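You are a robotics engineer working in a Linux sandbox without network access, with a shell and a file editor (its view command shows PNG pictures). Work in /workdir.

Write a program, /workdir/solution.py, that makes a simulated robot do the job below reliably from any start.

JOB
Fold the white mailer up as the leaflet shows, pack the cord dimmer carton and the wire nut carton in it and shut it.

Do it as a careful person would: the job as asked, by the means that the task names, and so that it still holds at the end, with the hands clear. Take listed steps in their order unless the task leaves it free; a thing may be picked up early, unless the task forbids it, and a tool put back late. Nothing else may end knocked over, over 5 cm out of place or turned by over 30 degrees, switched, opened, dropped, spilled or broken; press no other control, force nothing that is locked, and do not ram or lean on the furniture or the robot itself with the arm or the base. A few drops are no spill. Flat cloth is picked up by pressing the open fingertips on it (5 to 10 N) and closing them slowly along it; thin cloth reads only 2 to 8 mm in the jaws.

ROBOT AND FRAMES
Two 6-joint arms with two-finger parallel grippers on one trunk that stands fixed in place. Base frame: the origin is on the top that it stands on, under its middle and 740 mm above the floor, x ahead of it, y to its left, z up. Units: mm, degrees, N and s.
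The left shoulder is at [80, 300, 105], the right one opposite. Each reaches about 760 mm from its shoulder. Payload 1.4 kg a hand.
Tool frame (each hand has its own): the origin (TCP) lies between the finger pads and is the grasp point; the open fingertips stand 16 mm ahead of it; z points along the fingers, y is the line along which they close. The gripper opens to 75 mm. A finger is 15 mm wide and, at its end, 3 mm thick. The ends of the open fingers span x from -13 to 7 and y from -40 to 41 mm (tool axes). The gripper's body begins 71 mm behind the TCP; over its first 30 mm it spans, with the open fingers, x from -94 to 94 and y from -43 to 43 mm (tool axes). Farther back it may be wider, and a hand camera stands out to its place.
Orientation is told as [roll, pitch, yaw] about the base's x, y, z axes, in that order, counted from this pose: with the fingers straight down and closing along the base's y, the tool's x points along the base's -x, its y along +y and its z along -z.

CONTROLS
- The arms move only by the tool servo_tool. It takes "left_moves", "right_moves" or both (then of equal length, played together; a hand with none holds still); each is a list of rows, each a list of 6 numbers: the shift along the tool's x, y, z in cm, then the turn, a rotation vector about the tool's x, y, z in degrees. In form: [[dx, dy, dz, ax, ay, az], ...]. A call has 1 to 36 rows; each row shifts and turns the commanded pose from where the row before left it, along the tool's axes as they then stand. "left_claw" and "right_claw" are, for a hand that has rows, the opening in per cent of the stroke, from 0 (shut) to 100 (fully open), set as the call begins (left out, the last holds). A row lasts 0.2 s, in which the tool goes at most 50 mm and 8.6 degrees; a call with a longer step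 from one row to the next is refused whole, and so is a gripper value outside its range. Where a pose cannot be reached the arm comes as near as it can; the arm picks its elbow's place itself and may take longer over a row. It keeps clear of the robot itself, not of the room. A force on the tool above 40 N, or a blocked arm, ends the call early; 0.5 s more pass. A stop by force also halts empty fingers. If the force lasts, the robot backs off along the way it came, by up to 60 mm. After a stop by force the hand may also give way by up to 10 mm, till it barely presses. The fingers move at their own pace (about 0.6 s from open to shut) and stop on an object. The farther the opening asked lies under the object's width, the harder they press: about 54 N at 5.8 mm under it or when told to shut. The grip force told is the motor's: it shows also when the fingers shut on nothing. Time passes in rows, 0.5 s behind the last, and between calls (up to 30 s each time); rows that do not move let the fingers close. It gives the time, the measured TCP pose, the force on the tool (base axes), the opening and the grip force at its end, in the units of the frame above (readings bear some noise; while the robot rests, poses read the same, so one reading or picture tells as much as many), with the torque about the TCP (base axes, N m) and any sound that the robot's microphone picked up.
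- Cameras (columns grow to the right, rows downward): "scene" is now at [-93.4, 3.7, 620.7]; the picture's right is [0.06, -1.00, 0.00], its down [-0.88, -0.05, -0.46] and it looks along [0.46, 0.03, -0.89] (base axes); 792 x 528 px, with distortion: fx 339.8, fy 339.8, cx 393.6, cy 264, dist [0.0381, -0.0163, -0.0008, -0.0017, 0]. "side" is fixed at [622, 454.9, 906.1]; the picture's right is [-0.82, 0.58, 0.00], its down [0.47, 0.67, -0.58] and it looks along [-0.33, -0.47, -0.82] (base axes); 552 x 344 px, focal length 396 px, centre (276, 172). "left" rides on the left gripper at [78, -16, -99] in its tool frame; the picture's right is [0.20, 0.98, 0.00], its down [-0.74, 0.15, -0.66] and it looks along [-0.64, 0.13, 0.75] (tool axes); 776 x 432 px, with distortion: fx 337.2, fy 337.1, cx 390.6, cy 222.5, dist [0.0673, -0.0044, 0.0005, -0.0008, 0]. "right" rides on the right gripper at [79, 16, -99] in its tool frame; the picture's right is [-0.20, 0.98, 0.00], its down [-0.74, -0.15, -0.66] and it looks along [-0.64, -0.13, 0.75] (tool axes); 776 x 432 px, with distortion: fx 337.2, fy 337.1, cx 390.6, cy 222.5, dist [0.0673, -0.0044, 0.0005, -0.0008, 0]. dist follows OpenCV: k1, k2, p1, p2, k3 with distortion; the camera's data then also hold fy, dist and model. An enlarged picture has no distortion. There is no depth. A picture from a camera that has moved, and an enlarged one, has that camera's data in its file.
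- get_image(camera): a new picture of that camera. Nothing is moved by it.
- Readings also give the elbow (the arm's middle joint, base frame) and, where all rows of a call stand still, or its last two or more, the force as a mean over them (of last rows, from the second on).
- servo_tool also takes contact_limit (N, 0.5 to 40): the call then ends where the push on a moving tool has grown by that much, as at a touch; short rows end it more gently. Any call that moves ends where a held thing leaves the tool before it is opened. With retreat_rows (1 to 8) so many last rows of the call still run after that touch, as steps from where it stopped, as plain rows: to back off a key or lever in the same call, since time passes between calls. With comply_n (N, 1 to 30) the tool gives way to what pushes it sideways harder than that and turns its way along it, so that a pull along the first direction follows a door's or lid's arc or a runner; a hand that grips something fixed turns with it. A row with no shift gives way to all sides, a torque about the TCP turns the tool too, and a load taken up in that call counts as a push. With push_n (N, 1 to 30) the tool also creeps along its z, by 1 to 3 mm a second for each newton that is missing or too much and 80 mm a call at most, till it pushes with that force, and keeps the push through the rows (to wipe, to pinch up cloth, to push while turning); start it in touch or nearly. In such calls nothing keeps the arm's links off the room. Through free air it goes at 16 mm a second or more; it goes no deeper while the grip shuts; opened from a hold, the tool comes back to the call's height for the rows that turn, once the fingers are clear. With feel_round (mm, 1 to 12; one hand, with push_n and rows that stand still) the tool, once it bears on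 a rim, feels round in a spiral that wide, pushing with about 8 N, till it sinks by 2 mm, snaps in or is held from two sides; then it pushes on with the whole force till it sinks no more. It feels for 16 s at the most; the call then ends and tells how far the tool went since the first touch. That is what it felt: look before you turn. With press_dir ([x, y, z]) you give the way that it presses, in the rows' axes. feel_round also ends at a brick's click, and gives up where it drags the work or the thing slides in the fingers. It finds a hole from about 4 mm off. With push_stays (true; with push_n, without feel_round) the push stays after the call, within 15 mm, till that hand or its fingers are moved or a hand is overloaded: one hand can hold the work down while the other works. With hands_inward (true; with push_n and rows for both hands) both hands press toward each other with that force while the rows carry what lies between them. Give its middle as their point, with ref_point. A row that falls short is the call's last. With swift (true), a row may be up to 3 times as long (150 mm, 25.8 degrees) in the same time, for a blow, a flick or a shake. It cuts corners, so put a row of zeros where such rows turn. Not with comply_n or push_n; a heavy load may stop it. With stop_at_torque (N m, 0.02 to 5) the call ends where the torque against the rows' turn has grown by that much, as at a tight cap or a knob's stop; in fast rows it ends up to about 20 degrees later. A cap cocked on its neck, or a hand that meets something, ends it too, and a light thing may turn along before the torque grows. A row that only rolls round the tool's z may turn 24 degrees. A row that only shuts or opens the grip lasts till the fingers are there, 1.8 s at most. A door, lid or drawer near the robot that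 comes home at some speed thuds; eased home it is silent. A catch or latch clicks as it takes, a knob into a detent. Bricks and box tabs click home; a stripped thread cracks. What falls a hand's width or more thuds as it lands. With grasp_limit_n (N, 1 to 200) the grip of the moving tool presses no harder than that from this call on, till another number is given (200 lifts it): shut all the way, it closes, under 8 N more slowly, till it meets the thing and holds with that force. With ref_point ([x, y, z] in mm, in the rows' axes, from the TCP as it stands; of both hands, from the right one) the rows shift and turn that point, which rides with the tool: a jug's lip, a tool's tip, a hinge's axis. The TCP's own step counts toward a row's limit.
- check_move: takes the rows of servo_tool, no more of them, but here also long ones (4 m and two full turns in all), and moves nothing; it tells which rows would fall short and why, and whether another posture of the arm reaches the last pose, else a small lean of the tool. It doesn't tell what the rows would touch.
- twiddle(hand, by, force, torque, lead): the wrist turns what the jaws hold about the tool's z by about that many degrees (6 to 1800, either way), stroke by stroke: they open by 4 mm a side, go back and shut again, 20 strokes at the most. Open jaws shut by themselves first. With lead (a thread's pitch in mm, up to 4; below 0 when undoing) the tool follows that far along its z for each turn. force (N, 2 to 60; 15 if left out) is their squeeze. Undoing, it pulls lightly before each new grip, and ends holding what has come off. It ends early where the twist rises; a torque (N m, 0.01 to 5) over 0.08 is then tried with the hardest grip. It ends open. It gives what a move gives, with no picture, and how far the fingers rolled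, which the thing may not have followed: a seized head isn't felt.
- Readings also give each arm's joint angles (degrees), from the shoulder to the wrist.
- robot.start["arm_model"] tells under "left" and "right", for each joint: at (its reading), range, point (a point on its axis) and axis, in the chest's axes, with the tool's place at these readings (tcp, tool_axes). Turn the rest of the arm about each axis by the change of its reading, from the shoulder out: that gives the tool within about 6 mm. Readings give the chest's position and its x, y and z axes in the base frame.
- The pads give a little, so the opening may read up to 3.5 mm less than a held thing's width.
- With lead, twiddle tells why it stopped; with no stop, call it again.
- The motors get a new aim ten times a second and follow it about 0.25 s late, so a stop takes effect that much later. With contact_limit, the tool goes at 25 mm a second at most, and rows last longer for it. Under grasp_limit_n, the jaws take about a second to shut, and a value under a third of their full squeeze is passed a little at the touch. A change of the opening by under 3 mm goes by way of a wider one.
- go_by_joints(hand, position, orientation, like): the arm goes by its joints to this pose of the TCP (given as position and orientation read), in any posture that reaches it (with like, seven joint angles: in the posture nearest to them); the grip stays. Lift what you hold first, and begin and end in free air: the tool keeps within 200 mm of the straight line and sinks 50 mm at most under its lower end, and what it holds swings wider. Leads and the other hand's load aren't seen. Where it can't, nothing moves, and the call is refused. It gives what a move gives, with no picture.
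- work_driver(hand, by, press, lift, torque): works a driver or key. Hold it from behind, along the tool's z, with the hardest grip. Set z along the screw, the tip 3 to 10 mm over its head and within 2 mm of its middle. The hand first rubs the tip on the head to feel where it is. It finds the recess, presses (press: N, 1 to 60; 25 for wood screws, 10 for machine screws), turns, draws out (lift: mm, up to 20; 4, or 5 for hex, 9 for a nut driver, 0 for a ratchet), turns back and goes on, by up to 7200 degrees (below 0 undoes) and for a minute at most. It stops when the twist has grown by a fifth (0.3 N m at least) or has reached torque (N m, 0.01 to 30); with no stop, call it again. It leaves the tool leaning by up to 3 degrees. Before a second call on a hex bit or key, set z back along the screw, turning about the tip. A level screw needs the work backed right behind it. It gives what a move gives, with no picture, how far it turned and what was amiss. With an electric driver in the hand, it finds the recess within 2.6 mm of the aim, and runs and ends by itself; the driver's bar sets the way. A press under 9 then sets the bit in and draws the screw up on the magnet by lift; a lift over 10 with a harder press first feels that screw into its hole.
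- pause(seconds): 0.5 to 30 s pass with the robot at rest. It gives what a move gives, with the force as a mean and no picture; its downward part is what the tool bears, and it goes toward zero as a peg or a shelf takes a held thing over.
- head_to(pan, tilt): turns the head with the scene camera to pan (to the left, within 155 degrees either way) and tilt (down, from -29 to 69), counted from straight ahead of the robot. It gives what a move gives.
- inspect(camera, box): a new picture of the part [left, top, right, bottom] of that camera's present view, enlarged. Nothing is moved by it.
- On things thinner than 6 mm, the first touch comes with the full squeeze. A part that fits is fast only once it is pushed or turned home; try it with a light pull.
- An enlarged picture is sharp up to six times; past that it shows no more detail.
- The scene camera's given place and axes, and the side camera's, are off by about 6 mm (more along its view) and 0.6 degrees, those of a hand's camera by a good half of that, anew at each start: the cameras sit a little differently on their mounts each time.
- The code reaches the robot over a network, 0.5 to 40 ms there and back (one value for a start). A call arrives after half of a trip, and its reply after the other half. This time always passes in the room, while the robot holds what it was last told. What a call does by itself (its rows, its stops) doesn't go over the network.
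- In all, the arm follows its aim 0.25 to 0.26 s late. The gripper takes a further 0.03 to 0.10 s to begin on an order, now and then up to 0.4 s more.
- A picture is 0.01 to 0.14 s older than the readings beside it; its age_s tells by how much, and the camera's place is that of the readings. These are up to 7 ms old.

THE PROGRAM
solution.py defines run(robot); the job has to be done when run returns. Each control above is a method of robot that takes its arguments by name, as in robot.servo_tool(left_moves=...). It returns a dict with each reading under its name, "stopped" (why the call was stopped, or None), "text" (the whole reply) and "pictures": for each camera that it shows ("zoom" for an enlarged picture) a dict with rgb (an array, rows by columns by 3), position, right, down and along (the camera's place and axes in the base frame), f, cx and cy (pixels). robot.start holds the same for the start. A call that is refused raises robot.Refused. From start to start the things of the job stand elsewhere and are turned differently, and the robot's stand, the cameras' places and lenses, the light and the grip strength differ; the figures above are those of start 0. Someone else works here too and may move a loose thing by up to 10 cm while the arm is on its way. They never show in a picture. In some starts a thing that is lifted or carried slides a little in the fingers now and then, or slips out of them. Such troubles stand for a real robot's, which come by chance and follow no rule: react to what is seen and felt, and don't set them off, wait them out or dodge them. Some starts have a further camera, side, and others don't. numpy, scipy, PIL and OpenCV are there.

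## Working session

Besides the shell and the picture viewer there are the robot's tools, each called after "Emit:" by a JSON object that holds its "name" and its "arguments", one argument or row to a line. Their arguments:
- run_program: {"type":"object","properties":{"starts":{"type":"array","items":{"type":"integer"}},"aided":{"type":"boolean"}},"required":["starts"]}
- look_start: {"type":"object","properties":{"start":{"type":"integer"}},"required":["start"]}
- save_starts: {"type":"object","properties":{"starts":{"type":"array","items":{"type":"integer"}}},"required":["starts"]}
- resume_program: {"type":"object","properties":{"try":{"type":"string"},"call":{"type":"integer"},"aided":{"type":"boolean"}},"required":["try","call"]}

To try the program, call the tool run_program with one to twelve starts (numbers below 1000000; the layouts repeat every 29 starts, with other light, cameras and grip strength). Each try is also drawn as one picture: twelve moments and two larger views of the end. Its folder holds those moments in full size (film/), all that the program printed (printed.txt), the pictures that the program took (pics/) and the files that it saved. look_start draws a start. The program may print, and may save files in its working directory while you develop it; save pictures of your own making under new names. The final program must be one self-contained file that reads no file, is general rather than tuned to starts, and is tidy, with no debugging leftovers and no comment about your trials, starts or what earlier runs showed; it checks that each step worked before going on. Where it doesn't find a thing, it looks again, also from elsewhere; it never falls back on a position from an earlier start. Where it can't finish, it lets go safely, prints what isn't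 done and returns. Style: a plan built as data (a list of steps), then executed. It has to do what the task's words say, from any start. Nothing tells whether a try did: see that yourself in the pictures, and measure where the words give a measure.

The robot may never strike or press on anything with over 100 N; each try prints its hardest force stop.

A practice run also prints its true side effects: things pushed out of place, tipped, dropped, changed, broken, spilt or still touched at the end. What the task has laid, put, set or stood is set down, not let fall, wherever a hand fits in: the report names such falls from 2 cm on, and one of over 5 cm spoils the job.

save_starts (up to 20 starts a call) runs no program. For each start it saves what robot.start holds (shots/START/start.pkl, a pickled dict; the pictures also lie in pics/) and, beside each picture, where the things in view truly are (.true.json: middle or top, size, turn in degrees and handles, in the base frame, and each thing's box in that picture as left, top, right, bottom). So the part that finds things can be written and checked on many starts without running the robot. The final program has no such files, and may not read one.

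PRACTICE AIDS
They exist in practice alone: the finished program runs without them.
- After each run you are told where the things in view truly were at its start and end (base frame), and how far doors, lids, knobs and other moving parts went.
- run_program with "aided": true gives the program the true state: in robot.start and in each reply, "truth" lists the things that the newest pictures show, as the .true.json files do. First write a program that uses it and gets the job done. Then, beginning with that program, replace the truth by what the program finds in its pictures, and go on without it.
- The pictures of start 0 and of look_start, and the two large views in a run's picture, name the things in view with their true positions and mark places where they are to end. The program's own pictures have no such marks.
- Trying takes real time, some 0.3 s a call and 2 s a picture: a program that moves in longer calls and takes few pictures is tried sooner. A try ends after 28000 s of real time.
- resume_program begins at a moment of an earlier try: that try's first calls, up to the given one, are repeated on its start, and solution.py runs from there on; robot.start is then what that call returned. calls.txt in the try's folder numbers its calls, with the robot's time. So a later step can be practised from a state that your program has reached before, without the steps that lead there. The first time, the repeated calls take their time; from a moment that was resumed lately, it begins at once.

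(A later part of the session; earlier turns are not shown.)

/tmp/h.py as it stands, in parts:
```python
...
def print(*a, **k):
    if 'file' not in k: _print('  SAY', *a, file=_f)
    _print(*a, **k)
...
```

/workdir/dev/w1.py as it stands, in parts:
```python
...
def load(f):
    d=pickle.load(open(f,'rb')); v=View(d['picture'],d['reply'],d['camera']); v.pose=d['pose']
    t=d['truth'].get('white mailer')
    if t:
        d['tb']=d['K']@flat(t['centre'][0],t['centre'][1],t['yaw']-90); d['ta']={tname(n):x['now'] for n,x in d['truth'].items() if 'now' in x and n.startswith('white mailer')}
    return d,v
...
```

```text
truly, at the start (base frame, mm): white mailer middle [266.0, 175.0, 2.0], turned 105.0 degrees; cord dimmer carton middle [130.0, 449.0, 9.0], turned -89.0 degrees; white mailer inside top [262.0, 174.0, 3.0], turned 105.0 degrees; wire nut carton middle [192.0, -209.0, 9.0], turned 134.0 degrees; white mailer right front ear middle [316.0, 300.0, 2.0], turned to -0.0 degrees (shut 90.0, open 0.0); white mailer front wall middle [345.0, 197.0, 2.0], turned to 0.0 degrees (shut 90.0, open 0.0); white mailer right outer wall middle [234.0, 291.0, 2.0], turned to -0.0 degrees (shut 90.0, open 0.0); white mailer right wall top middle [225.0, 325.0, 2.0], turned to -0.0 degrees (shut 90.0, open 0.0); white mailer right inner wall middle [216.0, 357.0, 2.0], turned to -0.0 degrees (shut 90.0, open 0.0); white mailer left front ear middle [372.0, 93.0, 2.0], turned to -0.0 degrees (shut 90.0, open 0.0); white mailer right back ear middle [159.0, 258.0, 2.0], turned to 0.0 degrees (shut 90.0, open 0.0); white mailer back wall middle [185.0, 153.0, 2.0], turned to -0.0 degrees (shut 90.0, open 0.0); white mailer left outer wall middle [297.0, 59.0, 2.0],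 turned to -0.0 degrees (shut 90.0, open 0.0); white mailer left wall top middle [306.0, 26.0, 2.0], turned to -0.0 degrees (shut 90.0, open 0.0); white mailer left inner wall middle [315.0, -7.0, 2.0], turned to -0.0 degrees (shut 90.0, open 0.0); white mailer left back ear middle [215.0, 50.0, 2.0], turned to 0.0 degrees (shut 90.0, open 0.0)
truly, at the end (base frame, mm): white mailer middle [287.0, 4.0, 2.0], turned -87.0 degrees; cord dimmer carton middle [283.0, 3.0, 12.0], turned 93.0 degrees; white mailer inside top [291.0, 4.0, 3.0], turned -87.0 degrees; wire nut carton middle [284.0, 4.0, 30.0], turned 93.0 degrees; white mailer left wall top middle [282.0, 89.0, 65.0], turned to 90.1 degrees (shut 90.0, open 0.0); white mailer right wall top middle [292.0, -81.0, 64.0], turned to 93.1 degrees (shut 90.0, open 0.0); white mailer left outer wall middle [282.0, 92.0, 33.0], turned to 89.6 degrees (shut 90.0, open 0.0); white mailer right outer wall middle [292.0, -85.0, 33.0], turned to 89.6 degrees (shut 90.0, open 0.0); white mailer right front ear middle [261.0, -83.0, 33.0], turned to 89.4 degrees (shut 90.0, open 0.0); white mailer left front ear middle [251.0, 87.0, 33.0], turned to 89.4 degrees (shut 90.0, open 0.0); white mailer left inner wall middle [282.0, 85.0, 34.0], turned to 89.2 degrees (shut 90.0, open 0.0); white mailer left back ear middle [310.0, 90.0, 31.0], turned to 89.5 degrees (shut 90.0, open 0.0); white mailer right inner wall middle [292.0, -77.0, 34.0], turned to 86.3 degrees (shut 90.0, open 0.0); white mailer left lid wing middle [284.0, 80.0, 39.0], turned to 92.0 degrees (shut 90.0, open 0.0); white mailer right lid wing middle [293.0, -73.0, 39.0], turned to 90.7 degrees (shut 90.0, open 0.0); white mailer right back ear middle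 [320.0, -79.0, 31.0], turned to 89.5 degrees (shut 90.0, open 0.0)
truly, parts that move: white mailer right front ear turns from 90 (shut) to 0 (open) degrees: -0 at the start, -40.1 to 148.3 on the way, 89.4 at the end; white mailer front wall turns from 90 (shut) to 0 (open) degrees: 0 at the start, -24.4 to 151.5 on the way, 86.9 at the end; white mailer right outer wall turns from 90 (shut) to 0 (open) degrees: -0 at the start, -4.1 to 90.4 on the way, 89.6 at the end; white mailer right wall top turns from 90 (shut) to 0 (open) degrees: -0 at the start, -0.6 to 98.4 on the way, 93.1 at the end; white mailer right inner wall turns from 90 (shut) to 0 (open) degrees: -0 at the start, -0.1 to 112 on the way, 86.3 at the end; white mailer left front ear turns from 90 (shut) to 0 (open) degrees: -0 at the start, -40.1 to 148.4 on the way, 89.4 at the end; white mailer right back ear turns from 90 (shut) to 0 (open) degrees: 0 at the start, 0 to 149.9 on the way, 89.5 at the end; white mailer back wall turns from 90 (shut) to 0 (open) degrees: -0 at the start, -0 to 138.1 on the way, 91.2 at the end
The mailer is folded, packed and shut.

start 220: the program ran to its end; ended at 822 s after 460 calls; force stops 3, the hardest at 46 N; side effects: none; picture: runs/088_start220/film.png
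truly, at the start (base frame, mm): white mailer middle [250.0, 75.0, 2.0], turned 70.0 degrees; cord dimmer carton middle [162.0, 519.0, 9.0], turned -173.0 degrees; white mailer inside top [246.0, 76.0, 3.0], turned 70.0 degrees; wire nut carton middle [70.0, -132.0, 9.0], turned -11.0 degrees; white mailer right inner wall middle [314.0, 253.0, 2.0], turned to -0.0 degrees (shut 90.0, open 0.0); white mailer right wall top middle [302.0, 221.0, 2.0], turned to -0.0 degrees (shut 90.0, open 0.0); white mailer right front ear middle [363.0, 149.0, 2.0], turned to -0.0 degrees (shut 90.0, open 0.0); white mailer right outer wall middle [291.0, 188.0, 2.0], turned to -0.0 degrees (shut 90.0, open 0.0); white mailer right back ear middle [210.0, 204.0, 2.0], turned to 0.0 degrees (shut 90.0, open 0.0); white mailer front wall middle [328.0, 47.0, 2.0], turned to 0.0 degrees (shut 90.0, open 0.0); white mailer left front ear middle [290.0, -54.0, 2.0], turned to -0.0 degrees (shut 90.0, open 0.0); white mailer right lid wing middle [129.0, 225.0, 2.0], turned to 0.0 degrees (shut 90.0, open 0.0); white mailer left inner wall middle [186.0, -103.0, 2.0], turned to -0.0 degrees (shut 90.0, open 0.0); white mailer back wall middle [172.0, 103.0, 2.0], turned to -0.0 degrees (shut 90.0, open 0.0); white mailer left wall top middle [198.0, -71.0, 2.0], turned to -0.0 degrees (shut 90.0, open 0.0); white mailer left outer wall middle [209.0, -38.0, 2.0], turned to -0.0 degrees (shut 90.0, open 0.0)
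truly, at the end (base frame, mm): white mailer middle [297.0, -3.0, 2.0], turned -93.0 degrees; cord dimmer carton middle [294.0, -2.0, 12.0], turned 88.0 degrees; white mailer inside top [301.0, -3.0, 3.0], turned -93.0 degrees; wire nut carton middle [294.0, -6.0, 30.0], turned 87.0 degrees; white mailer right wall top middle [293.0, -88.0, 64.0], turned to 94.5 degrees (shut 90.0, open 0.0); white mailer left wall top middle [301.0, 82.0, 64.0], turned to 92.8 degrees (shut 90.0, open 0.0); white mailer right outer wall middle [293.0, -92.0, 33.0], turned to 89.6 degrees (shut 90.0, open 0.0); white mailer right front ear middle [263.0, -87.0, 33.0], turned to 89.4 degrees (shut 90.0, open 0.0); white mailer right inner wall middle [293.0, -84.0, 33.0], turned to 84.8 degrees (shut 90.0, open 0.0); white mailer left outer wall middle [301.0, 85.0, 33.0], turned to 89.6 degrees (shut 90.0, open 0.0); white mailer right back ear middle [321.0, -89.0, 31.0], turned to 89.5 degrees (shut 90.0, open 0.0); white mailer right lid wing middle [295.0, -80.0, 39.0], turned to 90.7 degrees (shut 90.0, open 0.0); white mailer left front ear middle [271.0, 83.0, 33.0], turned to 89.4 degrees (shut 90.0, open 0.0); white mailer left inner wall middle [301.0, 78.0, 34.0], turned to 86.6 degrees (shut 90.0, open 0.0); white mailer left lid wing middle [302.0, 74.0, 39.0], turned to 90.3 degrees (shut 90.0, open 0.0); white mailer left back ear middle [329.0, 81.0, 31.0], turned to 89.5 degrees (shut 90.0, open 0.0)
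truly, parts that move: white mailer right inner wall turns from 90 (shut) to 0 (open) degrees: -0 at the start, -0 to 110 on the way, 84.8 at the end; white mailer right wall top turns from 90 (shut) to 0 (open) degrees: -0 at the start, -0.7 to 98.3 on the way, 94.5 at the end; white mailer right front ear turns from 90 (shut) to 0 (open) degrees: -0 at the start, -49.6 to 148.6 on the way, 89.4 at the end; white mailer right outer wall turns from 90 (shut) to 0 (open) degrees: -0 at the start, -4.1 to 90.4 on the way, 89.6 at the end; white mailer right back ear turns from 90 (shut) to 0 (open) degrees: 0 at the start, 0 to 147.5 on the way, 89.5 at the end; white mailer front wall turns from 90 (shut) to 0 (open) degrees: 0 at the start, -23.5 to 154.1 on the way, 87.1 at the end; white mailer left front ear turns from 90 (shut) to 0 (open) degrees: -0 at the start, -49.6 to 148.2 on the way, 89.4 at the end; white mailer right lid wing turns from 90 (shut) to 0 (open) degrees: 0 at the start, -1.1 to 172 on the way, 90.7 at the end
draw the blank between the hands: stopped in row 5 (left hand): the force on the tool passed its limit at 46 N (the readings are from after the stop); the commanded pose is now the measured one; trying again
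raise the front wall and the back wall: the front wall is not in the fingers; trying again
raise the front wall and the back wall: the front wall is not in the fingers; trying again
raise the front wall and the back wall: the front wall is not in the fingers; trying again
The mailer is folded, packed and shut.

start 221: the program ran to its end; ended at 834 s after 456 calls; force stops 0; side effects: none; picture: runs/088_start221/film.png
truly, at the start (base frame, mm): white mailer middle [217.0, 197.0, 2.0], turned 103.0 degrees; cord dimmer carton middle [206.0, 557.0, 9.0], turned 18.0 degrees; white mailer inside top [213.0, 196.0, 3.0], turned 103.0 degrees; wire nut carton middle [123.0, -123.0, 9.0], turned 1.0 degrees; white mailer right front ear middle [272.0, 320.0, 2.0], turned to -0.0 degrees (shut 90.0, open 0.0); white mailer front wall middle [297.0, 216.0, 2.0], turned to 0.0 degrees (shut 90.0, open 0.0); white mailer left front ear middle [320.0, 111.0, 2.0], turned to -0.0 degrees (shut 90.0, open 0.0); white mailer right outer wall middle [190.0, 314.0, 2.0], turned to -0.0 degrees (shut 90.0, open 0.0); white mailer right wall top middle [182.0, 348.0, 2.0], turned to -0.0 degrees (shut 90.0, open 0.0); white mailer right inner wall middle [174.0, 381.0, 2.0], turned to -0.0 degrees (shut 90.0, open 0.0); white mailer left outer wall middle [244.0, 80.0, 2.0], turned to -0.0 degrees (shut 90.0, open 0.0); white mailer right back ear middle [113.0, 284.0, 2.0], turned to 0.0 degrees (shut 90.0, open 0.0); white mailer back wall middle [136.0, 178.0, 2.0], turned to -0.0 degrees (shut 90.0, open 0.0); white mailer left wall top middle [252.0, 46.0, 2.0], turned to -0.0 degrees (shut 90.0, open 0.0); white mailer left inner wall middle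 [259.0, 13.0, 2.0], turned to -0.0 degrees (shut 90.0, open 0.0); white mailer left back ear middle [161.0, 74.0, 2.0], turned to 0.0 degrees (shut 90.0, open 0.0)
truly, at the end (base frame, mm): white mailer middle [294.0, 1.0, 2.0], turned -90.0 degrees; cord dimmer carton middle [291.0, -1.0, 12.0], turned -89.0 degrees; white mailer inside top [298.0, 1.0, 3.0], turned -90.0 degrees; wire nut carton middle [290.0, -1.0, 30.0], turned -89.0 degrees; white mailer right wall top middle [294.0, -84.0, 64.0], turned to 94.7 degrees (shut 90.0, open 0.0); white mailer left wall top middle [294.0, 86.0, 64.0], turned to 91.1 degrees (shut 90.0, open 0.0); white mailer right outer wall middle [294.0, -88.0, 33.0], turned to 89.6 degrees (shut 90.0, open 0.0); white mailer left outer wall middle [294.0, 89.0, 33.0], turned to 89.6 degrees (shut 90.0, open 0.0); white mailer right front ear middle [264.0, -85.0, 33.0], turned to 89.4 degrees (shut 90.0, open 0.0); white mailer left front ear middle [263.0, 86.0, 33.0], turned to 89.4 degrees (shut 90.0, open 0.0); white mailer right inner wall middle [294.0, -81.0, 33.0], turned to 84.6 degrees (shut 90.0, open 0.0); white mailer left inner wall middle [294.0, 82.0, 34.0], turned to 88.2 degrees (shut 90.0, open 0.0); white mailer right lid wing middle [296.0, -76.0, 39.0], turned to 91.1 degrees (shut 90.0, open 0.0); white mailer left lid wing middle [295.0, 77.0, 39.0], turned to 90.9 degrees (shut 90.0, open 0.0); white mailer right back ear middle [323.0, -84.0, 31.0], turned to 89.5 degrees (shut 90.0, open 0.0); white mailer left back ear middle [322.0, 86.0, 31.0], turned to 89.5 degrees (shut 90.0, open 0.0)
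truly, parts that move: white mailer right front ear turns from 90 (shut) to 0 (open) degrees: -0 at the start, -38.6 to 149.2 on the way, 89.4 at the end; white mailer front wall turns from 90 (shut) to 0 (open) degrees: 0 at the start, -27.6 to 151.2 on the way, 86.5 at the end; white mailer left front ear turns from 90 (shut) to 0 (open) degrees: -0 at the start, -38.6 to 148.6 on the way, 89.4 at the end; white mailer right outer wall turns from 90 (shut) to 0 (open) degrees: -0 at the start, -4.8 to 90.4 on the way, 89.6 at the end; white mailer right wall top turns from 90 (shut) to 0 (open) degrees: -0 at the start, -0.7 to 98.4 on the way, 94.7 at the end; white mailer right inner wall turns from 90 (shut) to 0 (open) degrees: -0 at the start, -0 to 110.8 on the way, 84.6 at the end; white mailer left outer wall turns from 90 (shut) to 0 (open) degrees: -0 at the start, -1.4 to 90.4 on the way, 89.6 at the end; white mailer right back ear turns from 90 (shut) to 0 (open) degrees: 0 at the start, 0 to 149.4 on the way, 89.5 at the end
make room by the wire nut carton: an arm fell short of its pose; trying again
pack the wire nut carton: stopped in row 10 (right hand): the held thing left the tool; the commanded pose is now the measured one; trying again
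The mailer is folded, packed and shut.

start 222: the program ran to its end; ended at 823 s after 468 calls; force stops 0; side effects: none; picture: runs/088_start222/film.png
truly, at the start (base frame, mm): white mailer middle [148.0, 27.0, 2.0], turned 108.0 degrees; cord dimmer carton middle [155.0, 464.0, 9.0], turned 4.0 degrees; white mailer inside top [144.0, 25.0, 3.0], turned 108.0 degrees; wire nut carton middle [250.0, -235.0, 9.0], turned -167.0 degrees; white mailer left inner wall middle [205.0, -153.0, 2.0], turned to -0.0 degrees (shut 90.0, open 0.0); white mailer right front ear middle [194.0, 154.0, 2.0], turned to -0.0 degrees (shut 90.0, open 0.0); white mailer left wall top middle [195.0, -121.0, 2.0], turned to -0.0 degrees (shut 90.0, open 0.0); white mailer left front ear middle [258.0, -51.0, 2.0], turned to -0.0 degrees (shut 90.0, open 0.0); white mailer front wall middle [227.0, 51.0, 2.0], turned to 0.0 degrees (shut 90.0, open 0.0); white mailer left outer wall middle [184.0, -88.0, 2.0], turned to -0.0 degrees (shut 90.0, open 0.0); white mailer right inner wall middle [91.0, 207.0, 2.0], turned to -0.0 degrees (shut 90.0, open 0.0); white mailer right wall top middle [102.0, 174.0, 2.0], turned to -0.0 degrees (shut 90.0, open 0.0); white mailer right outer wall middle [112.0, 141.0, 2.0], turned to -0.0 degrees (shut 90.0, open 0.0); white mailer left back ear middle [103.0, -101.0, 2.0], turned to 0.0 degrees (shut 90.0, open 0.0); white mailer right back ear middle [38.0, 105.0, 2.0], turned to 0.0 degrees (shut 90.0, open 0.0); white mailer left lid wing middle [22.0, -118.0, 2.0], turned to 0.0 degrees (shut 90.0, open 0.0)
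truly, at the end (base frame, mm): white mailer middle [265.0, 5.0, 2.0], turned -88.0 degrees; cord dimmer carton middle [263.0, 0.0, 12.0], turned -88.0 degrees; white mailer inside top [269.0, 5.0, 3.0], turned -88.0 degrees; wire nut carton middle [264.0, 4.0, 30.0], turned -88.0 degrees; white mailer left wall top middle [263.0, 90.0, 64.0], turned to 92.4 degrees (shut 90.0, open 0.0); white mailer right wall top middle [268.0, -81.0, 64.0], turned to 94.3 degrees (shut 90.0, open 0.0); white mailer left outer wall middle [263.0, 93.0, 33.0], turned to 89.6 degrees (shut 90.0, open 0.0); white mailer right outer wall middle [268.0, -84.0, 33.0], turned to 89.6 degrees (shut 90.0, open 0.0); white mailer right front ear middle [237.0, -81.0, 33.0], turned to 89.4 degrees (shut 90.0, open 0.0); white mailer left front ear middle [232.0, 89.0, 33.0], turned to 89.4 degrees (shut 90.0, open 0.0); white mailer left back ear middle [291.0, 90.0, 31.0], turned to 89.5 degrees (shut 90.0, open 0.0); white mailer left inner wall middle [263.0, 86.0, 34.0], turned to 86.9 degrees (shut 90.0, open 0.0); white mailer left lid wing middle [265.0, 81.0, 39.0], turned to 91.1 degrees (shut 90.0, open 0.0); white mailer right inner wall middle [268.0, -77.0, 33.0], turned to 85.1 degrees (shut 90.0, open 0.0); white mailer right back ear middle [296.0, -80.0, 31.0], turned to 89.5 degrees (shut 90.0, open 0.0); white mailer right lid wing middle [269.0, -72.0, 39.0], turned to 90.6 degrees (shut 90.0, open 0.0)
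truly, parts that move: white mailer left inner wall turns from 90 (shut) to 0 (open) degrees: -0 at the start, -0 to 112.8 on the way, 86.9 at the end; white mailer right front ear turns from 90 (shut) to 0 (open) degrees: -0 at the start, -46.2 to 148.3 on the way, 89.4 at the end; white mailer left wall top turns from 90 (shut) to 0 (open) degrees: -0 at the start, -0.7 to 98.7 on the way, 92.4 at the end; white mailer left front ear turns from 90 (shut) to 0 (open) degrees: -0 at the start, -46.2 to 148.9 on the way, 89.4 at the end; white mailer front wall turns from 90 (shut) to 0 (open) degrees: 0 at the start, -25 to 153.2 on the way, 86.7 at the end; white mailer left outer wall turns from 90 (shut) to 0 (open) degrees: -0 at the start, -2.4 to 90.4 on the way, 89.6 at the end; white mailer right inner wall turns from 90 (shut) to 0 (open) degrees: -0 at the start, -0 to 110.1 on the way, 85.1 at the end; white mailer right wall top turns from 90 (shut) to 0 (open) degrees: -0 at the start, -0.7 to 98.9 on the way, 94.3 at the end
pack the wire nut carton: the wire nut carton is gone; trying again
pack the wire nut carton: the mailer was moved; trying again
The mailer is folded, packed and shut.
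```

```bash
cd /workdir; sed -n '/STEP 5 /,/STEP 6 /p' runs/088_start220/log.txt | cut -c1-210 | head -30; echo ......; sed -n '/STEP 7 /,/STEP 9 /p' runs/088_start220/log.txt | cut -c1-210 | head -75
```

```text
STEP 5 draw the blank between the hands t=83.5
  LOOK cpu1.1 box(237.7 76.0 -19.2) err(0.0 -0.0 0.0) 
  87.2 job.reach({h: raised(job.box @ T, 50)  l [  1 183  52] lag[ 1  3 -1] F1 w30.2 r [  -4 -119   55] lag[-4 -1  2] F1 w30.6 M(250 75 2 -20 t0) 
  88.0 ANCHOR                                 r [  -1 -118   54] lag[-1  0  1] F1 w30.6 M(250 75 2 -20 t0) 
  89.7 job.go_both({h: raised(job.box @ T, 8) l [  1 182  11] lag[1 2 0] F1 w30.2 r [   0 -119   11] lag[ 0 -1  0] F1 w30.6 M(250 75 2 -20 t0) 
  90.6 job.go_both({h: raised(job.box @ T, -3 l [  0 182   3] lag[0 2 4] F17 w30.2 r [   0 -119    4] lag[ 0 -1  4] F14 w30.6 M(250 75 2 -20 t0) 
  91.9 job.steer({h: [raised(K @ T, -sink[h]) l [ -6 177   4] lag[10  9  4] F20 w29.8 r [  10 -123    5] lag[-19   4   6] F22 w29.8 M(253 72 2 -18 t0) 
  93.2 job.steer({h: [raised(K @ T, -sink[h]) l [-25 150   3] lag[21 15  3] F24 w29.8 r [  65 -139    5] lag[-21  -1   6] F20 w29.8 M(269 45 2 -5 t0) 
  94.5 job.steer({h: [raised(K @ T, -sink[h]) l [-48 117   2] lag[26 16  2] F23 w29.9 r [ 104 -148    5] lag[-21 -11   6] F20 w29.8 M(275 21 2 7 t0) 
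   TEXT stopped in row 4 (left hand): the force on the tool passed its limit at 40 N (the readings are from after the stop); the commanded pose is now the measured one
  97.4 job.steer({h: [raised(K @ T, -sink[h]) l [-67  80   0] lag[25 16  1] F36 w30.6 r [ 136 -145    5] lag[-23 -20   6] F21 w29.6 M(282 7 2 18 t0) 
   TEXT stopped in row 2 (left hand): the force on the tool passed its limit at 43 N (the readings are from after the stop); the commanded pose is now the measured one
   TEXT stopped in row 5 (left hand): the force on the tool passed its limit at 46 N (the readings are from after the stop); the commanded pose is now the measured one
 100.0 job.steer({h: [raised(K @ T, -sink[h]) l [-64  69   4] lag[0 0 0] F21 w30.2 r [ 152 -141    7] lag[0 0 0] F2 w30.6 M(293 4 2 25 t0) 
 101.0 self.go(hand, T, width=max(self.width( l [-61  67   5] lag[ 3 -2  1] F20 w38.2 M(293 4 2 25 t0) 
 102.5 self.go(hand, next((way for way in way l [-78  61  70] lag[-3  1 -3] F1 w38.2 M(293 4 2 25 t0) 
 103.2 self.go(hand, T, width=max(self.width( r [ 152 -143    8] lag[-1 -2  0] F4 w38.2 M(295 4 2 25 t0) 
 104.7 self.go(hand, next((way for way in way r [ 162 -132   74] lag[ 3  3 -3] F1 w38.6 M(295 4 2 25 t0) 
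 107.7 self.park()                            l [-46 222 143] lag[-3  0 -7] F1 w38.2 r [ 157 -341  147] lag[ 2  3 -3] F1 w38.6 M(295 4 2 25 t0) 
 108.5 ANCHOR                                 l [-44 222 150] lag[0 0 0] F2 w38.2 M(295 4 2 25 t0) 
 109.2 ANCHOR                                 r [ 155 -344  150] lag[0 0 0] F1 w38.6 M(295 4 2 25 t0) 
  SAY draw the blank between the hands: stopped in row 5 (left hand): the force on the tool passed its limit at 46 N (the readings are from after the stop); the commanded pose is now the measured one; trying ag
 114.4 self.park(45)                          l [284 336 150] lag[2 0 0] F1 w38.2 r [ 261 -561  150] lag[0 1 0] F2 w38.6 M(295 4 2 25 t0) 
  LOOK cpu6.6 box(283.2 5.5 25.3) err(0.0 -0.0 0.0) 
  LOOK cpu1.1 box(283.1 5.5 25.3) err(0.0 -0.0 0.0) 
STEP 6 check the arms at the place of work t=114.4
......
STEP 7 break the crease of the front wall t=173.3
 179.5 job.reach({'left': at(-2.5, 75, -50)}, l [83 37 52] lag[ 1 -3  1] F1 w75.0 M(295 4 2 25 t0) 
 181.2 job.go('left', at(-2.5, 75, -8))       l [81 38 12] lag[ 0 -2  2] F2 w75.0 M(295 4 2 25 t0) 
 182.5 job.go('left', at(-2.5, 75, 14), mm=7) l [80 39 -1] lag[-2 -1 11] F24 w74.9 M(295 4 2 25 t0) 
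 188.0 job.grip('left', 45, 13, 1)            l [78 39 -2] lag[-3 -1 11] F22 w70.7 M(295 4 2 25 t0) 
 190.2 job.go('left', at(13, width, 14, x), d l [77 42  8] lag[ 0  2 11] F25 w69.6 M(295 4 2 25 t0) fr=20
 195.7 job.wait(5)                            M(295 4 2 25 t0) 
 196.6 job.go('left', at(6.5, job.width('left l [78 40  5] lag[ 1  0 10] F22 w69.9 M(295 4 2 25 t0) fr=13
 197.9 job.go('left', at(6.5, 75, 10, x), wid l [81 40  6] lag[1 0 9] F19 w74.6 M(295 4 2 25 t0) fr=7
 199.0 job.go('left', at(5, 75, -2, x), at(0, l [81 40 53] lag[1 0 0] F2 w74.9 M(294 4 2 25 t0) 
 201.2 job.park()                             l [111 274 149] lag[-2  2 -1] F1 w74.9 r [-142 -271  148] lag[ 1 -1 -2] F0 w38.6 M(294 4 2 25 t0) 
  LOOK cpu1.1 box(283.2 6.0 25.3) err(0.8 -0.2 0.0) 
STEP 8 raise the front wall and the back wall t=201.2
 204.9 job.reach({'right': raised(hold, 50),  l [119  65  54] lag[ 2  0 -1] F2 w30.4 r [-177 -112   54] lag[-2 -2  1] F1 w10.6 M(294 4 2 25 t0) fr=7
 206.5 job.go_both({'right': raised(hold, 7), l [116  66  23] lag[1 1 1] F1 w30.4 r [-176 -112   11] lag[-1 -2  1] F0 w10.6 M(294 4 2 25 t0) 
 207.9 job.go_both({'right': job.arm['right'] l [116  65  16] lag[1 1 1] F1 w30.4 r [-179 -117    2] lag[-4  7  7] F23 w10.2 M(294 4 2 25 t0) 
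 209.2 job.go('left', wedge(106, -0.5), mm=5) l [106  62  12] lag[ 9 -3 -3] F10 w30.6 M(294 4 2 25 t0) 
 210.5 job.go('left', wall(first), mm=6)      l [102  60  12] lag[ 24  -6 -12] F13 w31.0 M(294 4 2 25 t0) 
 211.8 pinch(job, 'left', 'front wall')       l [83 66 23] lag[ 4  0 -1] F2 w0.0 M(293 4 2 25 t0) 
 213.0 self.go(hand, T, width=max(self.width( l [84 66 22] lag[ 2  0 -1] F2 w25.9 M(293 4 2 25 t0) 
 214.6 self.go(hand, next((way for way in way l [134  96  60] lag[ 6 -4 -3] F1 w25.9 M(293 4 2 25 t0) 
 215.8 self.go(hand, T, width=max(self.width( r [-174 -110    6] lag[6 7 4] F13 w26.1 M(293 4 2 25 t0) 
 217.3 self.go(hand, next((way for way in way r [-185 -122   72] lag[-2  1  0] F0 w26.2 M(292 3 2 25 t0) 
 219.9 self.park()                            l [113 272 151] lag[-1  1  1] F2 w25.9 r [-143 -270  149] lag[-1  1 -1] F1 w26.2 M(292 3 2 25 t0) 
  SAY raise the front wall and the back wall: the front wall is not in the fingers; trying again
  LOOK cpu1.3 box(281.2 5.1 25.6) err(0.9 -0.1 0.3) 
 224.0 job.reach({'right': raised(hold, 50),  l [119  65  56] lag[2 0 0] F1 w30.1 r [-174 -110   52] lag[ 1  0 -1] F0 w10.2 M(292 3 2 25 t0) 
 225.6 job.go_both({'right': raised(hold, 7), l [117  65  22] lag[2 0 0] F0 w30.1 r [-174 -111   11] lag[ 1 -1  1] F1 w10.2 M(292 3 2 25 t0) 
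 226.9 job.go_both({'right': job.arm['right'] l [117  64  16] lag[ 2 -1  1] F1 w30.1 r [-178 -116    2] lag[-4  8  7] F26 w10.1 M(292 3 2 25 t0) 
 228.3 job.go('left', wedge(106, -0.5), mm=5) l [108  61  12] lag[12 -3 -3] F8 w30.1 M(292 3 2 25 t0) 
 229.6 job.go('left', wall(first), mm=6)      l [103  59  12] lag[ 25  -7 -12] F15 w30.6 M(292 3 2 25 t0) 
 230.9 pinch(job, 'left', 'front wall')       l [82 66 22] lag[ 4  0 -2] F1 w0.0 M(291 4 2 25 t0) 
 231.6 self.go(hand, T, width=max(self.width( l [82 66 22] lag[0 0 0] F2 w25.9 M(291 4 2 25 t0) 
 233.1 self.go(hand, next((way for way in way l [129  99  61] lag[ 1 -2 -1] F1 w25.9 M(291 4 2 25 t0) 
 234.4 self.go(hand, T, width=max(self.width( r [-173 -109    6] lag[6 7 4] F16 w25.8 M(291 4 2 25 t0) 
 235.9 self.go(hand, next((way for way in way r [-183 -122   72] lag[-1  1  0] F1 w26.1 M(291 3 2 25 t0) 
 238.5 self.park()                            l [116 270 147] lag[-1 -1 -3] F1 w25.9 r [-144 -270  149] lag[-2  1 -1] F1 w26.1 M(291 3 2 25 t0) 
  SAY raise the front wall and the back wall: the front wall is not in the fingers; trying again
  LOOK cpu1.4 box(279.4 4.6 25.9) err(-0.0 -0.2 0.6) 
 242.5 job.reach({'right': raised(hold, 50),  l [118  66  55] lag[ 1  1 -1] F2 w30.1 r [-176 -113   53] lag[-1 -3  0] F1 w10.1 M(291 3 2 25 t0) 
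 244.2 job.go_both({'right': raised(hold, 7), l [117  66  23] lag[2 1 1] F1 w30.1 r [-176 -113   10] lag[-1 -3  0] F1 w10.1 M(291 3 2 25 t0) 
 245.5 job.go_both({'right': job.arm['right'] l [117  64  17] lag[2 0 1] F1 w30.1 r [-177 -118    3] lag[-3  6  8] F24 w9.9 M(291 3 2 25 t0) 
 246.8 job.go('left', wedge(106, -0.5), mm=5) l [111  64  14] lag[14 -1 -1] F15 w30.2 M(291 3 2 25 t0) 
 248.2 job.go('left', wall(first), mm=6)      l [107  63  13] lag[ 28  -3 -11] F24 w30.4 M(291 3 2 25 t0) 
 249.5 pinch(job, 'left', 'front wall')       l [93 66 19] lag[15  0 -5] F14 w5.1 M(282 2 2 27 t0) fr=18
 250.2 self.go(hand, T, width=max(self.width( l [95 65 18] lag[ 2 -1 -1] F3 w26.1 M(281 3 2 27 t0) fr=8
 251.7 self.go(hand, next((way for way in way l [137 101  61] lag[1 0 1] F2 w26.1 M(281 3 2 27 t0) 
 252.9 self.go(hand, T, width=max(self.width( r [-177 -113    6] lag[5 6 4] F7 w25.8 M(282 2 2 27 t0) 
 254.5 self.go(hand, next((way for way in way r [-187 -125   75] lag[-1  0  2] F1 w25.9 M(281 1 2 27 t0) 
 257.1 self.park()                            l [120 272 150] lag[0 2 0] F1 w26.1 r [-141 -269  152] lag[0 1 2] F1 w25.9 M(281 1 2 27 t0) 
  SAY raise the front wall and the back wall: the front wall is not in the fingers; trying again
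  LOOK cpu1.5 box(269.9 2.2 27.4) err(0.2 -0.7 0.2) 
 261.2 job.reach({'right': raised(hold, 50),  l [116  65  58] lag[0 0 2] F1 w30.1 r [-175 -111   54] lag[ 0 -1  1] F1 w9.9 M(281 1 2 27 t0) 
 262.9 job.go_both({'right': raised(hold, 7), l [116  64  24] lag[ 2 -1  2] F2 w30.1 r [-175 -111   11] lag[ 0 -1  1] F1 w9.9 M(281 1 2 27 t0) 
 264.3 job.go_both({'right': job.arm['right'] l [117  64  17] lag[ 2 -1  2] F0 w30.1 r [-178 -116    2] lag[-4  8  7] F26 w9.9 M(281 1 2 27 t0) 
 265.6 job.go('left', wedge(106, -0.5), mm=5) l [103  63  16] lag[ 6 -2  1] F14 w30.1 M(281 1 2 27 t0) 
 266.9 job.go('left', wall(first), mm=6)      l [83 65 21] lag[ 5 -1 -3] F3 w30.2 M(280 1 7 27 t4) 
 268.2 pinch(job, 'left', 'front wall')       l [80 66 27] lag[2 0 3] F4 w2.6 M(279 1 2 27 t0) fr=38
 270.0 job.play({'left': [raised(wall(a), -4) l [56 66 39] lag[-1  0  7] F22 w2.7 M(279 1 2 27 t0) fr=78
 271.1 job.go('right', raised(hold, 60))      r [-176 -110   62] lag[-1  0 -1] F1 w9.9 M(279 1 2 27 t0) 
 273.2 job.play({'left': [carrying(K, 0, 80)  l [121  -2  41] lag[-4  2  2] F3 w2.6 M(324 -7 2 -4 t0) 
 277.0 job.travel({'right': raised(hold, 60)} r [-94 -64  64] lag[0 0 1] F1 w0.0 M(324 -7 2 -4 t0) 
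 278.1 job.go('right', raised(hold, 10), hold r [-94 -64   7] lag[0 0 4] F4 w0.0 M(325 -7 2 -4 t0) 
 279.0 job.go('right', job.arm['right'].loade r [-98 -66   3] lag[21 27 27] F15 w0.0 M(325 -7 2 -4 t0) 
 283.4 job.play({'left': [swung(a, 4 + a / 60 l [-97  64 137] lag[ 22 -13  14] F16 w2.7 M(257 -1 52 -1 t103) ba=102
 287.2 job.go('right', hold, backed(hold, 55) r [ -33 -297  150] lag[-2 -1  0] F1 w0.0 M(245 -2 48 -1 t116) fr=-21 ba=116
 288.6 job.play({'left': [swung(a, 5, 4, -4)  l [-151   64  103] lag[  6 -13  12] F13 w2.6 M(234 -2 36 -3 t138) riou=-4 fr=-24 ba=138
 298.1 job.wait(9)                            M(234 -3 37 -3 t138) 
 301.4 job.play({'left': [swung(a, 5, 1, slid l [ 41  63 123] lag[ 5 -7  4] F2 w2.6 M(329 -9 43 -3 t53) fr=18 ba=69
 303.7 job.play({'left': [carrying(job.box @  l [18 62 41] lag[ 1 -2  2] F7 w2.6 M(314 -12 2 0 t0) fr=78
 305.5 job.play({'left': [raised(carrying(job l [34 62 36] lag[ 4 -3  6] F6 w2.6 M(321 -16 2 0 t1) fr=120
 313.0 job.wait(7)                            M(321 -16 2 0 t1) 
 314.9 job.go('left', carrying(job.box, 0, 75 l [65 60 41] lag[ 5 -5  2] F2 w2.6 M(321 -15 2 0 t0) fr=75
 316.0 release(job, 'left', 40, 50)           l [61 64 41] lag[ 2 -1  2] F1 w39.7 M(320 -15 2 0 t0) fr=70
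 316.9 release(job, 'left', 40, 50)           l [72 92 78] lag[ 1  1 -2] F1 w39.7 M(320 -15 2 0 t0) 
```

```bash
cd /workdir && for d in runs/088_start* runs/082_start*; do echo "$(basename $d | cut -c10-) $(sed -n '/STEP 8 /,/STEP 9 /p' $d/log.txt | grep -E -A2 "job.go_both\(\{'right': job.arm" | head -3 | grep -oE " l \[[^]]*\] lag\[[^]]*\] F[0-9]+" | tr -s ' ' | tr '\n' ' ') $(sed -n '/STEP 8 /,/STEP 9 /p' $d/log.txt | grep -m1 -oE "fr=[0-9]+") $(sed -n '/STEP 7 /,/STEP 8 /p' $d/log.txt | grep -m1 "14), mm" | grep -oE " l \[[^]]*\] lag\[[^]]*\] F[0-9]+"| tr -s ' ')"; done; grep CAL runs/088_start220/log.txt | tail -2;  grep CAL runs/088_start219/log.txt | tail -1
```

```text
210  l [115 66 17] lag[0 1 2] F1  l [103 64 16] lag[ 6 -1 1] F11  l [83 65 20] lag[ 5 -1 -4] F3  fr=5  l [82 42 -1] lag[ 0 2 11] F24
212  l [115 66 17] lag[0 2 2] F0  l [96 65 14] lag[ 0 0 -1] F1  l [84 65 20] lag[ 6 -1 -4] F4  fr=7  l [80 42 -2] lag[-1 2 10] F24
213  l [115 65 16] lag[0 0 0] F2  l [102 63 15] lag[ 5 -2 0] F8  l [83 65 21] lag[ 5 -1 -3] F4  fr=5  l [82 43 -2] lag[ 0 3 10] F24
214  l [115 66 16] lag[0 1 1] F1  l [102 64 16] lag[ 5 -1 1] F8  l [83 66 21] lag[ 5 0 -3] F3  fr=5  l [81 42 -1] lag[ 0 2 12] F25
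215  l [115 66 16] lag[0 1 0] F3  l [101 64 15] lag[ 5 -1 0] F9  l [83 65 20] lag[ 5 -1 -4] F4  fr=5  l [81 42 -2] lag[ 0 2 11] F25
216  l [114 66 16] lag[0 2 0] F2  l [104 64 15] lag[ 7 -1 0] F11  l [84 66 19] lag[ 6 0 -5] F2  fr=5  l [82 42 -2] lag[ 1 2 11] F24
217  l [114 65 16] lag[0 1 1] F1  l [101 64 16] lag[4 0 1] F7  l [83 66 21] lag[ 5 0 -3] F2  fr=5  l [81 42 -2] lag[ 0 2 11] F23
218  l [116 66 16] lag[1 1 1] F3  l [103 64 16] lag[ 7 -1 1] F7  l [83 66 22] lag[ 5 0 -2] F2  fr=5  l [81 42 -1] lag[ 0 2 11] F25
219  l [115 65 17] lag[0 1 2] F1  l [98 64 16] lag[ 2 -1 1] F3  l [83 65 21] lag[ 5 -1 -3] F5  fr=5  l [81 42 -1] lag[ 0 2 11] F26
220  l [116 65 16] lag[1 1 1] F1  l [106 62 12] lag[ 9 -3 -3] F10  l [102 60 12] lag[ 24 -6 -12] F13  fr=7  l [80 39 -1] lag[-2 -1 11] F24
221  l [115 66 16] lag[0 1 0] F2  l [103 64 15] lag[ 6 -1 0] F10  l [82 66 20] lag[ 4 0 -4] F3  fr=5  l [82 41 -2] lag[ 1 1 11] F24
222  l [114 66 16] lag[-1 1 0] F1  l [97 65 13] lag[ 0 0 -2] F2  l [84 65 18] lag[ 6 -1 -6] F5  fr=7  l [79 42 -2] lag[-3 2 11] F25
108  l [115 65 16] lag[0 0 1] F3  l [103 64 16] lag[ 6 -1 0] F10  l [83 65 21] lag[ 5 -1 -3] F4  fr=5  l [81 43 -1] lag[-1 3 11] F24
118  l [115 65 16] lag[0 0 1] F1  l [106 63 15] lag[10 -2 0] F16  l [82 65 20] lag[ 4 -1 -4] F2  fr=5  l [82 40 -1] lag[ 0 0 11] F24
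174  l [117 66 16] lag[2 1 1] F3  l [104 63 16] lag[ 8 -2 1] F16  l [84 65 20] lag[ 6 -1 -4] F2  fr=5  l [83 43 -1] lag[ 2 3 12] F25
180  l [115 67 16] lag[1 2 1] F1  l [98 66 14] lag[ 1 2 -1] F2  l [84 67 20] lag[ 6 1 -4] F4  fr=7  l [81 42 -2] lag[ 0 2 11] F23
183  l [115 65 16] lag[0 1 0] F1  l [97 65 15] lag[ 1 1 -1] F1  l [84 65 21] lag[ 5 -1 -3] F4  fr=7  l [80 41 -3] lag[-2 1 10] F24
185  l [114 65 16] lag[-1 0 1] F3  l [106 63 16] lag[ 9 -2 1] F18  l [83 65 18] lag[ 4 -1 -6] F2  fr=5  l [81 43 -2] lag[ 0 3 11] F29
186  l [113 64 16] lag[-2 -1 1] F2  l [102 63 16] lag[ 5 -2 0] F9  l [83 65 21] lag[ 5 -1 -3] F3  fr=5  l [81 43 -2] lag[ 0 3 11] F25
187  l [117 65 16] lag[2 0 1] F2  l [106 63 16] lag[10 -2 0] F12  l [85 64 20] lag[ 6 -2 -4] F2  fr=4  l [82 41 -1] lag[ 1 1 12] F24
189  l [115 65 16] lag[1 0 0] F1  l [102 63 15] lag[ 5 -2 0] F10  l [83 64 20] lag[ 5 -2 -4] F3  fr=5  l [81 42 -2] lag[ 0 2 11] F26
190  l [115 66 17] lag[0 1 1] F2  l [102 64 16] lag[ 5 -1 1] F7  l [84 65 19] lag[ 6 -1 -5] F4  fr=5  l [82 42 -1] lag[ 0 2 12] F27
191  l [115 65 17] lag[0 0 2] F3  l [102 63 16] lag[ 5 -2 1] F10  l [83 65 19] lag[ 4 -1 -5] F1  fr=7  l [82 41 -2] lag[ 0 1 11] F23
192  l [116 65 16] lag[1 1 1] F1  l [101 64 15] lag[5 0 0] F5  l [83 66 21] lag[ 4 0 -3] F2  fr=4  l [82 42 -2] lag[ 0 2 11] F24
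  CAL {'scene': 2, 'left': 14, 'right': 7} of {'scene': 2, 'left': 14, 'right': 7} scene [-12.3   5.6  -4.1   0.1   0.3   0.3] [-0.6  0.   0.3  4.4  0.2  2.1] [ 0.5 -0.9  0.4  1.1 -0.7  2.2]
  CAL {'scene': 2, 'left': 13, 'right': 13} of {'scene': 2, 'left': 14, 'right': 13} scene [-12.2   5.5  -4.1   0.1   0.3   0.3] [-0.7  0.   0.2  4.4  0.2  2.1] [ 0.5 -0.5  0.2  1.3 -0.8  2.1]
  CAL {'scene': 2, 'left': 14, 'right': 14} of {'scene': 2, 'left': 14, 'right': 14} scene [-1.1 -5.   5.5 -0.3 -0.3 -0.2] [ 0.7  0.2 -0.1 -1.5 -0.4  4.6] [-0.9  0.1  0.2  0.8 -0.5 -2.1]
```

```bash
cd /workdir && python3 - <<'E'
import pickle,glob,numpy as np
o={}
for f in glob.glob('runs/0[78]*_start*/views/state_08.pkl'):
    K,E,sc,si,bl,st=pickle.load(open(f,'rb')); n=int(f.split('start')[1].split('/')[0])
    B=st['box']; p=B@[124,70,0,1]
    o.setdefault(n%29,[]).append('%d:e%d w%d K%+d'%(n,st['table_edge'],p[0],(K@[280,0,0,1])[0]-280))
for k in sorted(o): print(k,' | '.join(o[k][:4]))
E
sed -n '/STEP 4 /,/STEP 5 /p' runs/088_start221/log.txt | cut -c1-200 | head -24; echo .....;  sed -n '/STEP 18 /,/STEP 19 /p' runs/088_start222/log.txt | cut -c1-170 | head -40
```

```text
0 174:e377 w352 K+0 | 58:e377 w350 K+0
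1 117:e422 w361 K-7 | 117:e422 w364 K-7
2 60:e372 w350 K-3 | 118:e372 w353 K-3 | 118:e372 w355 K-4
4 62:e377 w350 K-3 | 120:e372 w348 K-3
5 121:e377 w350 K+1 | 63:e377 w350 K+0
6 180:e317 w350 K-7 | 35:e317 w351 K-8
7 123:e372 w353 K-7 | 36:e367 w348 K-10 | 210:e367 w350 K-10
8 124:e387 w351 K+9 | 66:e382 w353 K+7
9 212:e322 w349 K-5 | 183:e322 w349 K-3 | 38:e327 w348 K-4
10 213:e377 w354 K-1 | 126:e372 w349 K-2 | 68:e372 w350 K-2
11 185:e372 w351 K-1 | 69:e372 w348 K-2 | 214:e377 w351 K+0
12 186:e377 w354 K-3 | 215:e372 w350 K-3 | 41:e372 w350 K-4
13 216:e372 w351 K-2 | 71:e377 w348 K+0 | 187:e372 w350 K-1
14 217:e377 w353 K-2 | 72:e377 w351 K-1 | 130:e377 w352 K-3
15 189:e367 w348 K-8 | 218:e367 w350 K-10 | 73:e367 w349 K-8
16 219:e377 w349 K+0 | 190:e377 w351 K+0 | 103:e377 w350 K+0 | 74:e377 w351 K+0
17 220:e367 w365 K-11 | 191:e367 w357 K-11 | 46:e362 w354 K-12
18 105:e372 w350 K-4 | 192:e372 w350 K-5 | 221:e372 w351 K-5 | 76:e372 w349 K-4
19 222:e332 w349 K+3 | 48:e332 w350 K+3 | 135:e332 w348 K+3
20 49:e372 w351 K-7
21 108:e377 w349 K-1 | 108:e377 w351 K-1
22 109:e422 w351 K-5 | 109:e422 w344 K-5
23 110:e382 w351 K+3
24 111:e427 w357 K-2
25 112:e377 w351 K-2
26 113:e322 w349 K-5
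27 56:e377 w348 K+1 | 114:e377 w349 K+0 | 114:e377 w351 K-1
28 57:e367 w353 K-8 | 115:e367 w350 K-8
STEP 4 make room by the wire nut carton t=71.9
  76.6 self.park(swung)                       l [ 89  89 150] lag[0 0 0] F1 w75.1 r [ -48 -496  149] lag[-1  0 -1] F1 w75.1 M(217 197 2 13 t0) 
  SPOT scene wire (array([ 120., -126.,    0.]), 0) (array([ 110., -126.,    9.]), 1.0)
  78.4 job.grip(hand, 75)                     r [ -48 -496  149] lag[-1  0 -1] F1 w75.1 M(217 197 2 13 t0) 
  82.4 job.reach({hand: raised(place @ grip,  r [-155 -293   61] lag[-1  0  1] F1 w75.1 M(217 197 2 13 t0) 
  SPOT right wire (array([ 117., -125.,    0.]), 0) (array([ 110., -126.,    9.]), 1.0)
  83.7 job.go(hand, raised(place @ grip, 35), r [-157 -291   28] lag[-1  0  1] F0 w75.1 M(217 197 2 13 t0) 
  85.1 self.go(hand, T, strict=True, contact_ r [-158 -290    6] lag[-1  1  1] F1 w75.1 M(217 197 2 13 t0) 
  88.1 job.grip(hand, 0, 22)                  r [-158 -290    5] lag[-2  1  0] F1 w47.2 M(217 197 2 13 t0) 
   MOVED wire nut carton [124.0, -123.0, 9.0] [-22.0, -164.0, 24.0] 61.0 0
  90.9 job.play({hand: way}, strict=True)     r [-311 -301   21] lag[-1  1  0] F1 w47.2 M(217 197 2 13 t0) 
   MOVED wire nut carton [-22.0, -164.0, 24.0] [-21.0, -164.0, 9.0] 60.0 0
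  92.1 self.go(hand, T, strict=True, contact_ r [-311 -302    5] lag[0 0 1] F4 w47.2 M(217 197 2 13 t0) 
  93.5 job.grip(hand, 75)                     r [-310 -302    5] lag[ 0 -1  1] F0 w75.1 M(217 197 2 13 t0) 
   TEXT right hand out of reach, approached as far as the arm can: row 1 (row 1: the arm would meet the robot's body; short by 14.0 mm and 0.0 degrees)
  94.2 job.go(hand, raised(goal, 55))         r [-310 -301   18] lag[0 0 0] F1 w75.1 M(217 197 2 13 t0) 
  95.0 self.go(hand, T, width=max(self.width( r [-310 -301   18] lag[0 0 0] F1 w75.1 M(217 197 2 13 t0) 
  95.9 self.go(hand, next((way for way in way r [-310 -301   18] lag[0 0 0] F1 w75.1 M(217 197 2 13 t0) 
 101.3 self.park()                            r [ -48 -495  149] lag[-1  1 -1] F1 w75.1 M(217 197 2 13 t0) 
  SAY make room by the wire nut carton: an arm fell short of its pose; trying again
  LOOK cpu1.0 box(209.1 195.9 13.5) err(0.0 0.0 0.0) 
  SPOT scene wire (array([ -25., -170.,    0.]), 60) (array([ -25., -167.,    9.]), 60.0)
STEP 5 draw the blank between the hands t=101.3
.....
STEP 18 pack the wire nut carton t=570.2
 573.5 job.grip(hand, 75)                     r [-10 298 149] lag[ 0  0 -1] F1 w74.6 M(266 1 2 -181 t0) lein=88 rifrea=89 leto=91 lefrea=89 fr=87 leou=90 riin=87 rito=92 
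 576.0 job.reach({hand: raised(place @ grip,  r [  9 330  60] lag[0 1 0] F1 w74.6 M(266 1 2 -181 t0) 
  SPOT right wire None (array([ 157., -291.,    9.]), 179.0)
 576.8 self.go(hand, T, width=max(self.width( r [  8 330  60] lag[0 1 0] F1 w74.6 M(266 1 2 -181 t0) 
 578.4 self.go(hand, next((way for way in way r [  9 331 130] lag[1 2 0] F1 w74.6 M(266 1 2 -181 t0) 
 580.7 self.park()                            r [-10 298 151] lag[ 0 -1  1] F1 w74.6 M(266 1 2 -181 t0) 
  SAY pack the wire nut carton: the wire nut carton is gone; trying again
  LOOK cpu1.1 box(268.6 -1.4 178.3) err(1.0 -0.0 -0.1) lebaea=86/89
  SPOT scene wire (array([ 156., -291.,    0.]), -178) (array([ 157., -291.,    9.]), 179.0)
 583.4 job.grip(hand, 75)                     r [-10 298 151] lag[ 0 -1  1] F1 w74.6 M(266 1 2 -181 t0) 
 586.5 job.reach({hand: raised(place @ grip,  r [ 82 292  60] lag[0 0 0] F1 w74.6 M(266 1 2 -181 t0) 
  SPOT right wire (array([ 158., -291.,    0.]), 178) (array([ 157., -291.,    9.]), 179.0)
 587.8 job.go(hand, raised(place @ grip, 35), r [ 80 293  26] lag[ 1  0 -1] F1 w74.6 M(266 1 2 -181 t0) 
 589.2 self.go(hand, T, strict=True, contact_ r [ 80 292   5] lag[1 0 0] F3 w74.6 M(266 1 2 -181 t0) 
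 592.1 job.grip(hand, 0, 22)                  r [ 80 292   5] lag[ 1 -1  0] F2 w47.2 M(266 1 2 -181 t0) 
   MOVED cord dimmer carton [261.0, -2.0, 12.0] [219.0, 84.0, 12.0] -92.0 0
   MOVED wire nut carton [156.0, -288.0, 9.0] [249.0, -231.0, 24.0] -90.0 1
 595.8 job.play({hand: way}, strict=True)     r [ 12 212  20] lag[ 0 -1 -1] F1 w47.2 M(223 89 2 -183 t0) riwi=3
   MOVED wire nut carton [249.0, -231.0, 24.0] [248.0, -233.0, 9.0] -90.0 0
 597.0 self.go(hand, T, strict=True, contact_ r [ 12 213   5] lag[0 1 1] F2 w47.2 M(220 93 2 -185 t0) 
 598.3 job.grip(hand, 75)                     r [ 14 214   5] lag[2 1 1] F2 w75.0 M(220 93 2 -185 t0) 
 599.2 job.go(hand, raised(goal, 55))         r [ 13 213  58] lag[ 1  0 -2] F1 w75.0 M(220 93 2 -185 t0) 
 600.3 job.grip(hand, 75)                     r [ 13 213  58] lag[ 1  0 -2] F2 w75.0 M(220 93 2 -185 t0) 
 601.6 job.reach({hand: raised(place @ grip,  r [ 11 235  60] lag[-1  0  0] F1 w75.0 M(220 93 2 -185 t0) 
  SPOT right wire (array([ 249., -235.,    0.]), -90) (array([ 249., -235.,    9.]), -90.0)
 602.9 job.go(hand, raised(place @ grip, 35), r [ 13 233  27] lag[0 0 0] F1 w75.0 M(220 93 2 -185 t0) 
 604.2 self.go(hand, T, strict=True, contact_ r [ 14 233   6] lag[1 0 1] F1 w75.0 M(220 93 2 -185 t0) 
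 607.1 job.grip(hand, 0, 22)                  r [ 14 234   5] lag[1 0 0] F1 w46.9 M(220 93 2 -185 t0) 
   MOVED wire nut carton [245.0, -233.0, 9.0] [246.0, -247.0, 32.0] -91.0 0
 608.3 job.play({hand: way}, strict=True)     r [ 13 249  29] lag[ 1 -1 -1] F1 w46.9 M(220 93 2 -185 t0) 
   MOVED wire nut carton [246.0, -247.0, 32.0] [244.0, -248.0, 9.0] -91.0 0
 610.1 job.go(hand, *([over, beside] if gap(j r [ 14 250   5] lag[2 0 1] F8 w46.9 M(220 93 2 -185 t0) 
 611.3 self.go(hand, T, width=max(self.width( r [ 16 250   4] lag[ 2  0 -1] F2 w54.9 M(220 93 2 -185 t0) 
 612.8 self.go(hand, next((way for way in way r [ 16 250  74] lag[ 1  0 -1] F1 w54.9 M(220 93 2 -185 t0) 
 614.5 self.park()                            r [ -9 299 149] lag[ 1  0 -1] F1 w54.9 M(220 93 2 -185 t0) 
  SAY pack the wire nut carton: the mailer was moved; trying again
  LOOK cpu3.2 box(223.7 90.9 174.7) err(0.9 0.3 0.4) lebaea=86/89
 619.5 job.reach({hand: T @ pose((aside, 0, - l [  55 -154   85] lag[ 0  1 -2] F1 w32.0 M(220 93 2 -185 t0) 
 622.7 job.go(hand, backed(T, 50), T)         l [ 54 -24  35] lag[ 1  1 -1] F0 w32.0 M(220 93 2 -185 t0) 
```

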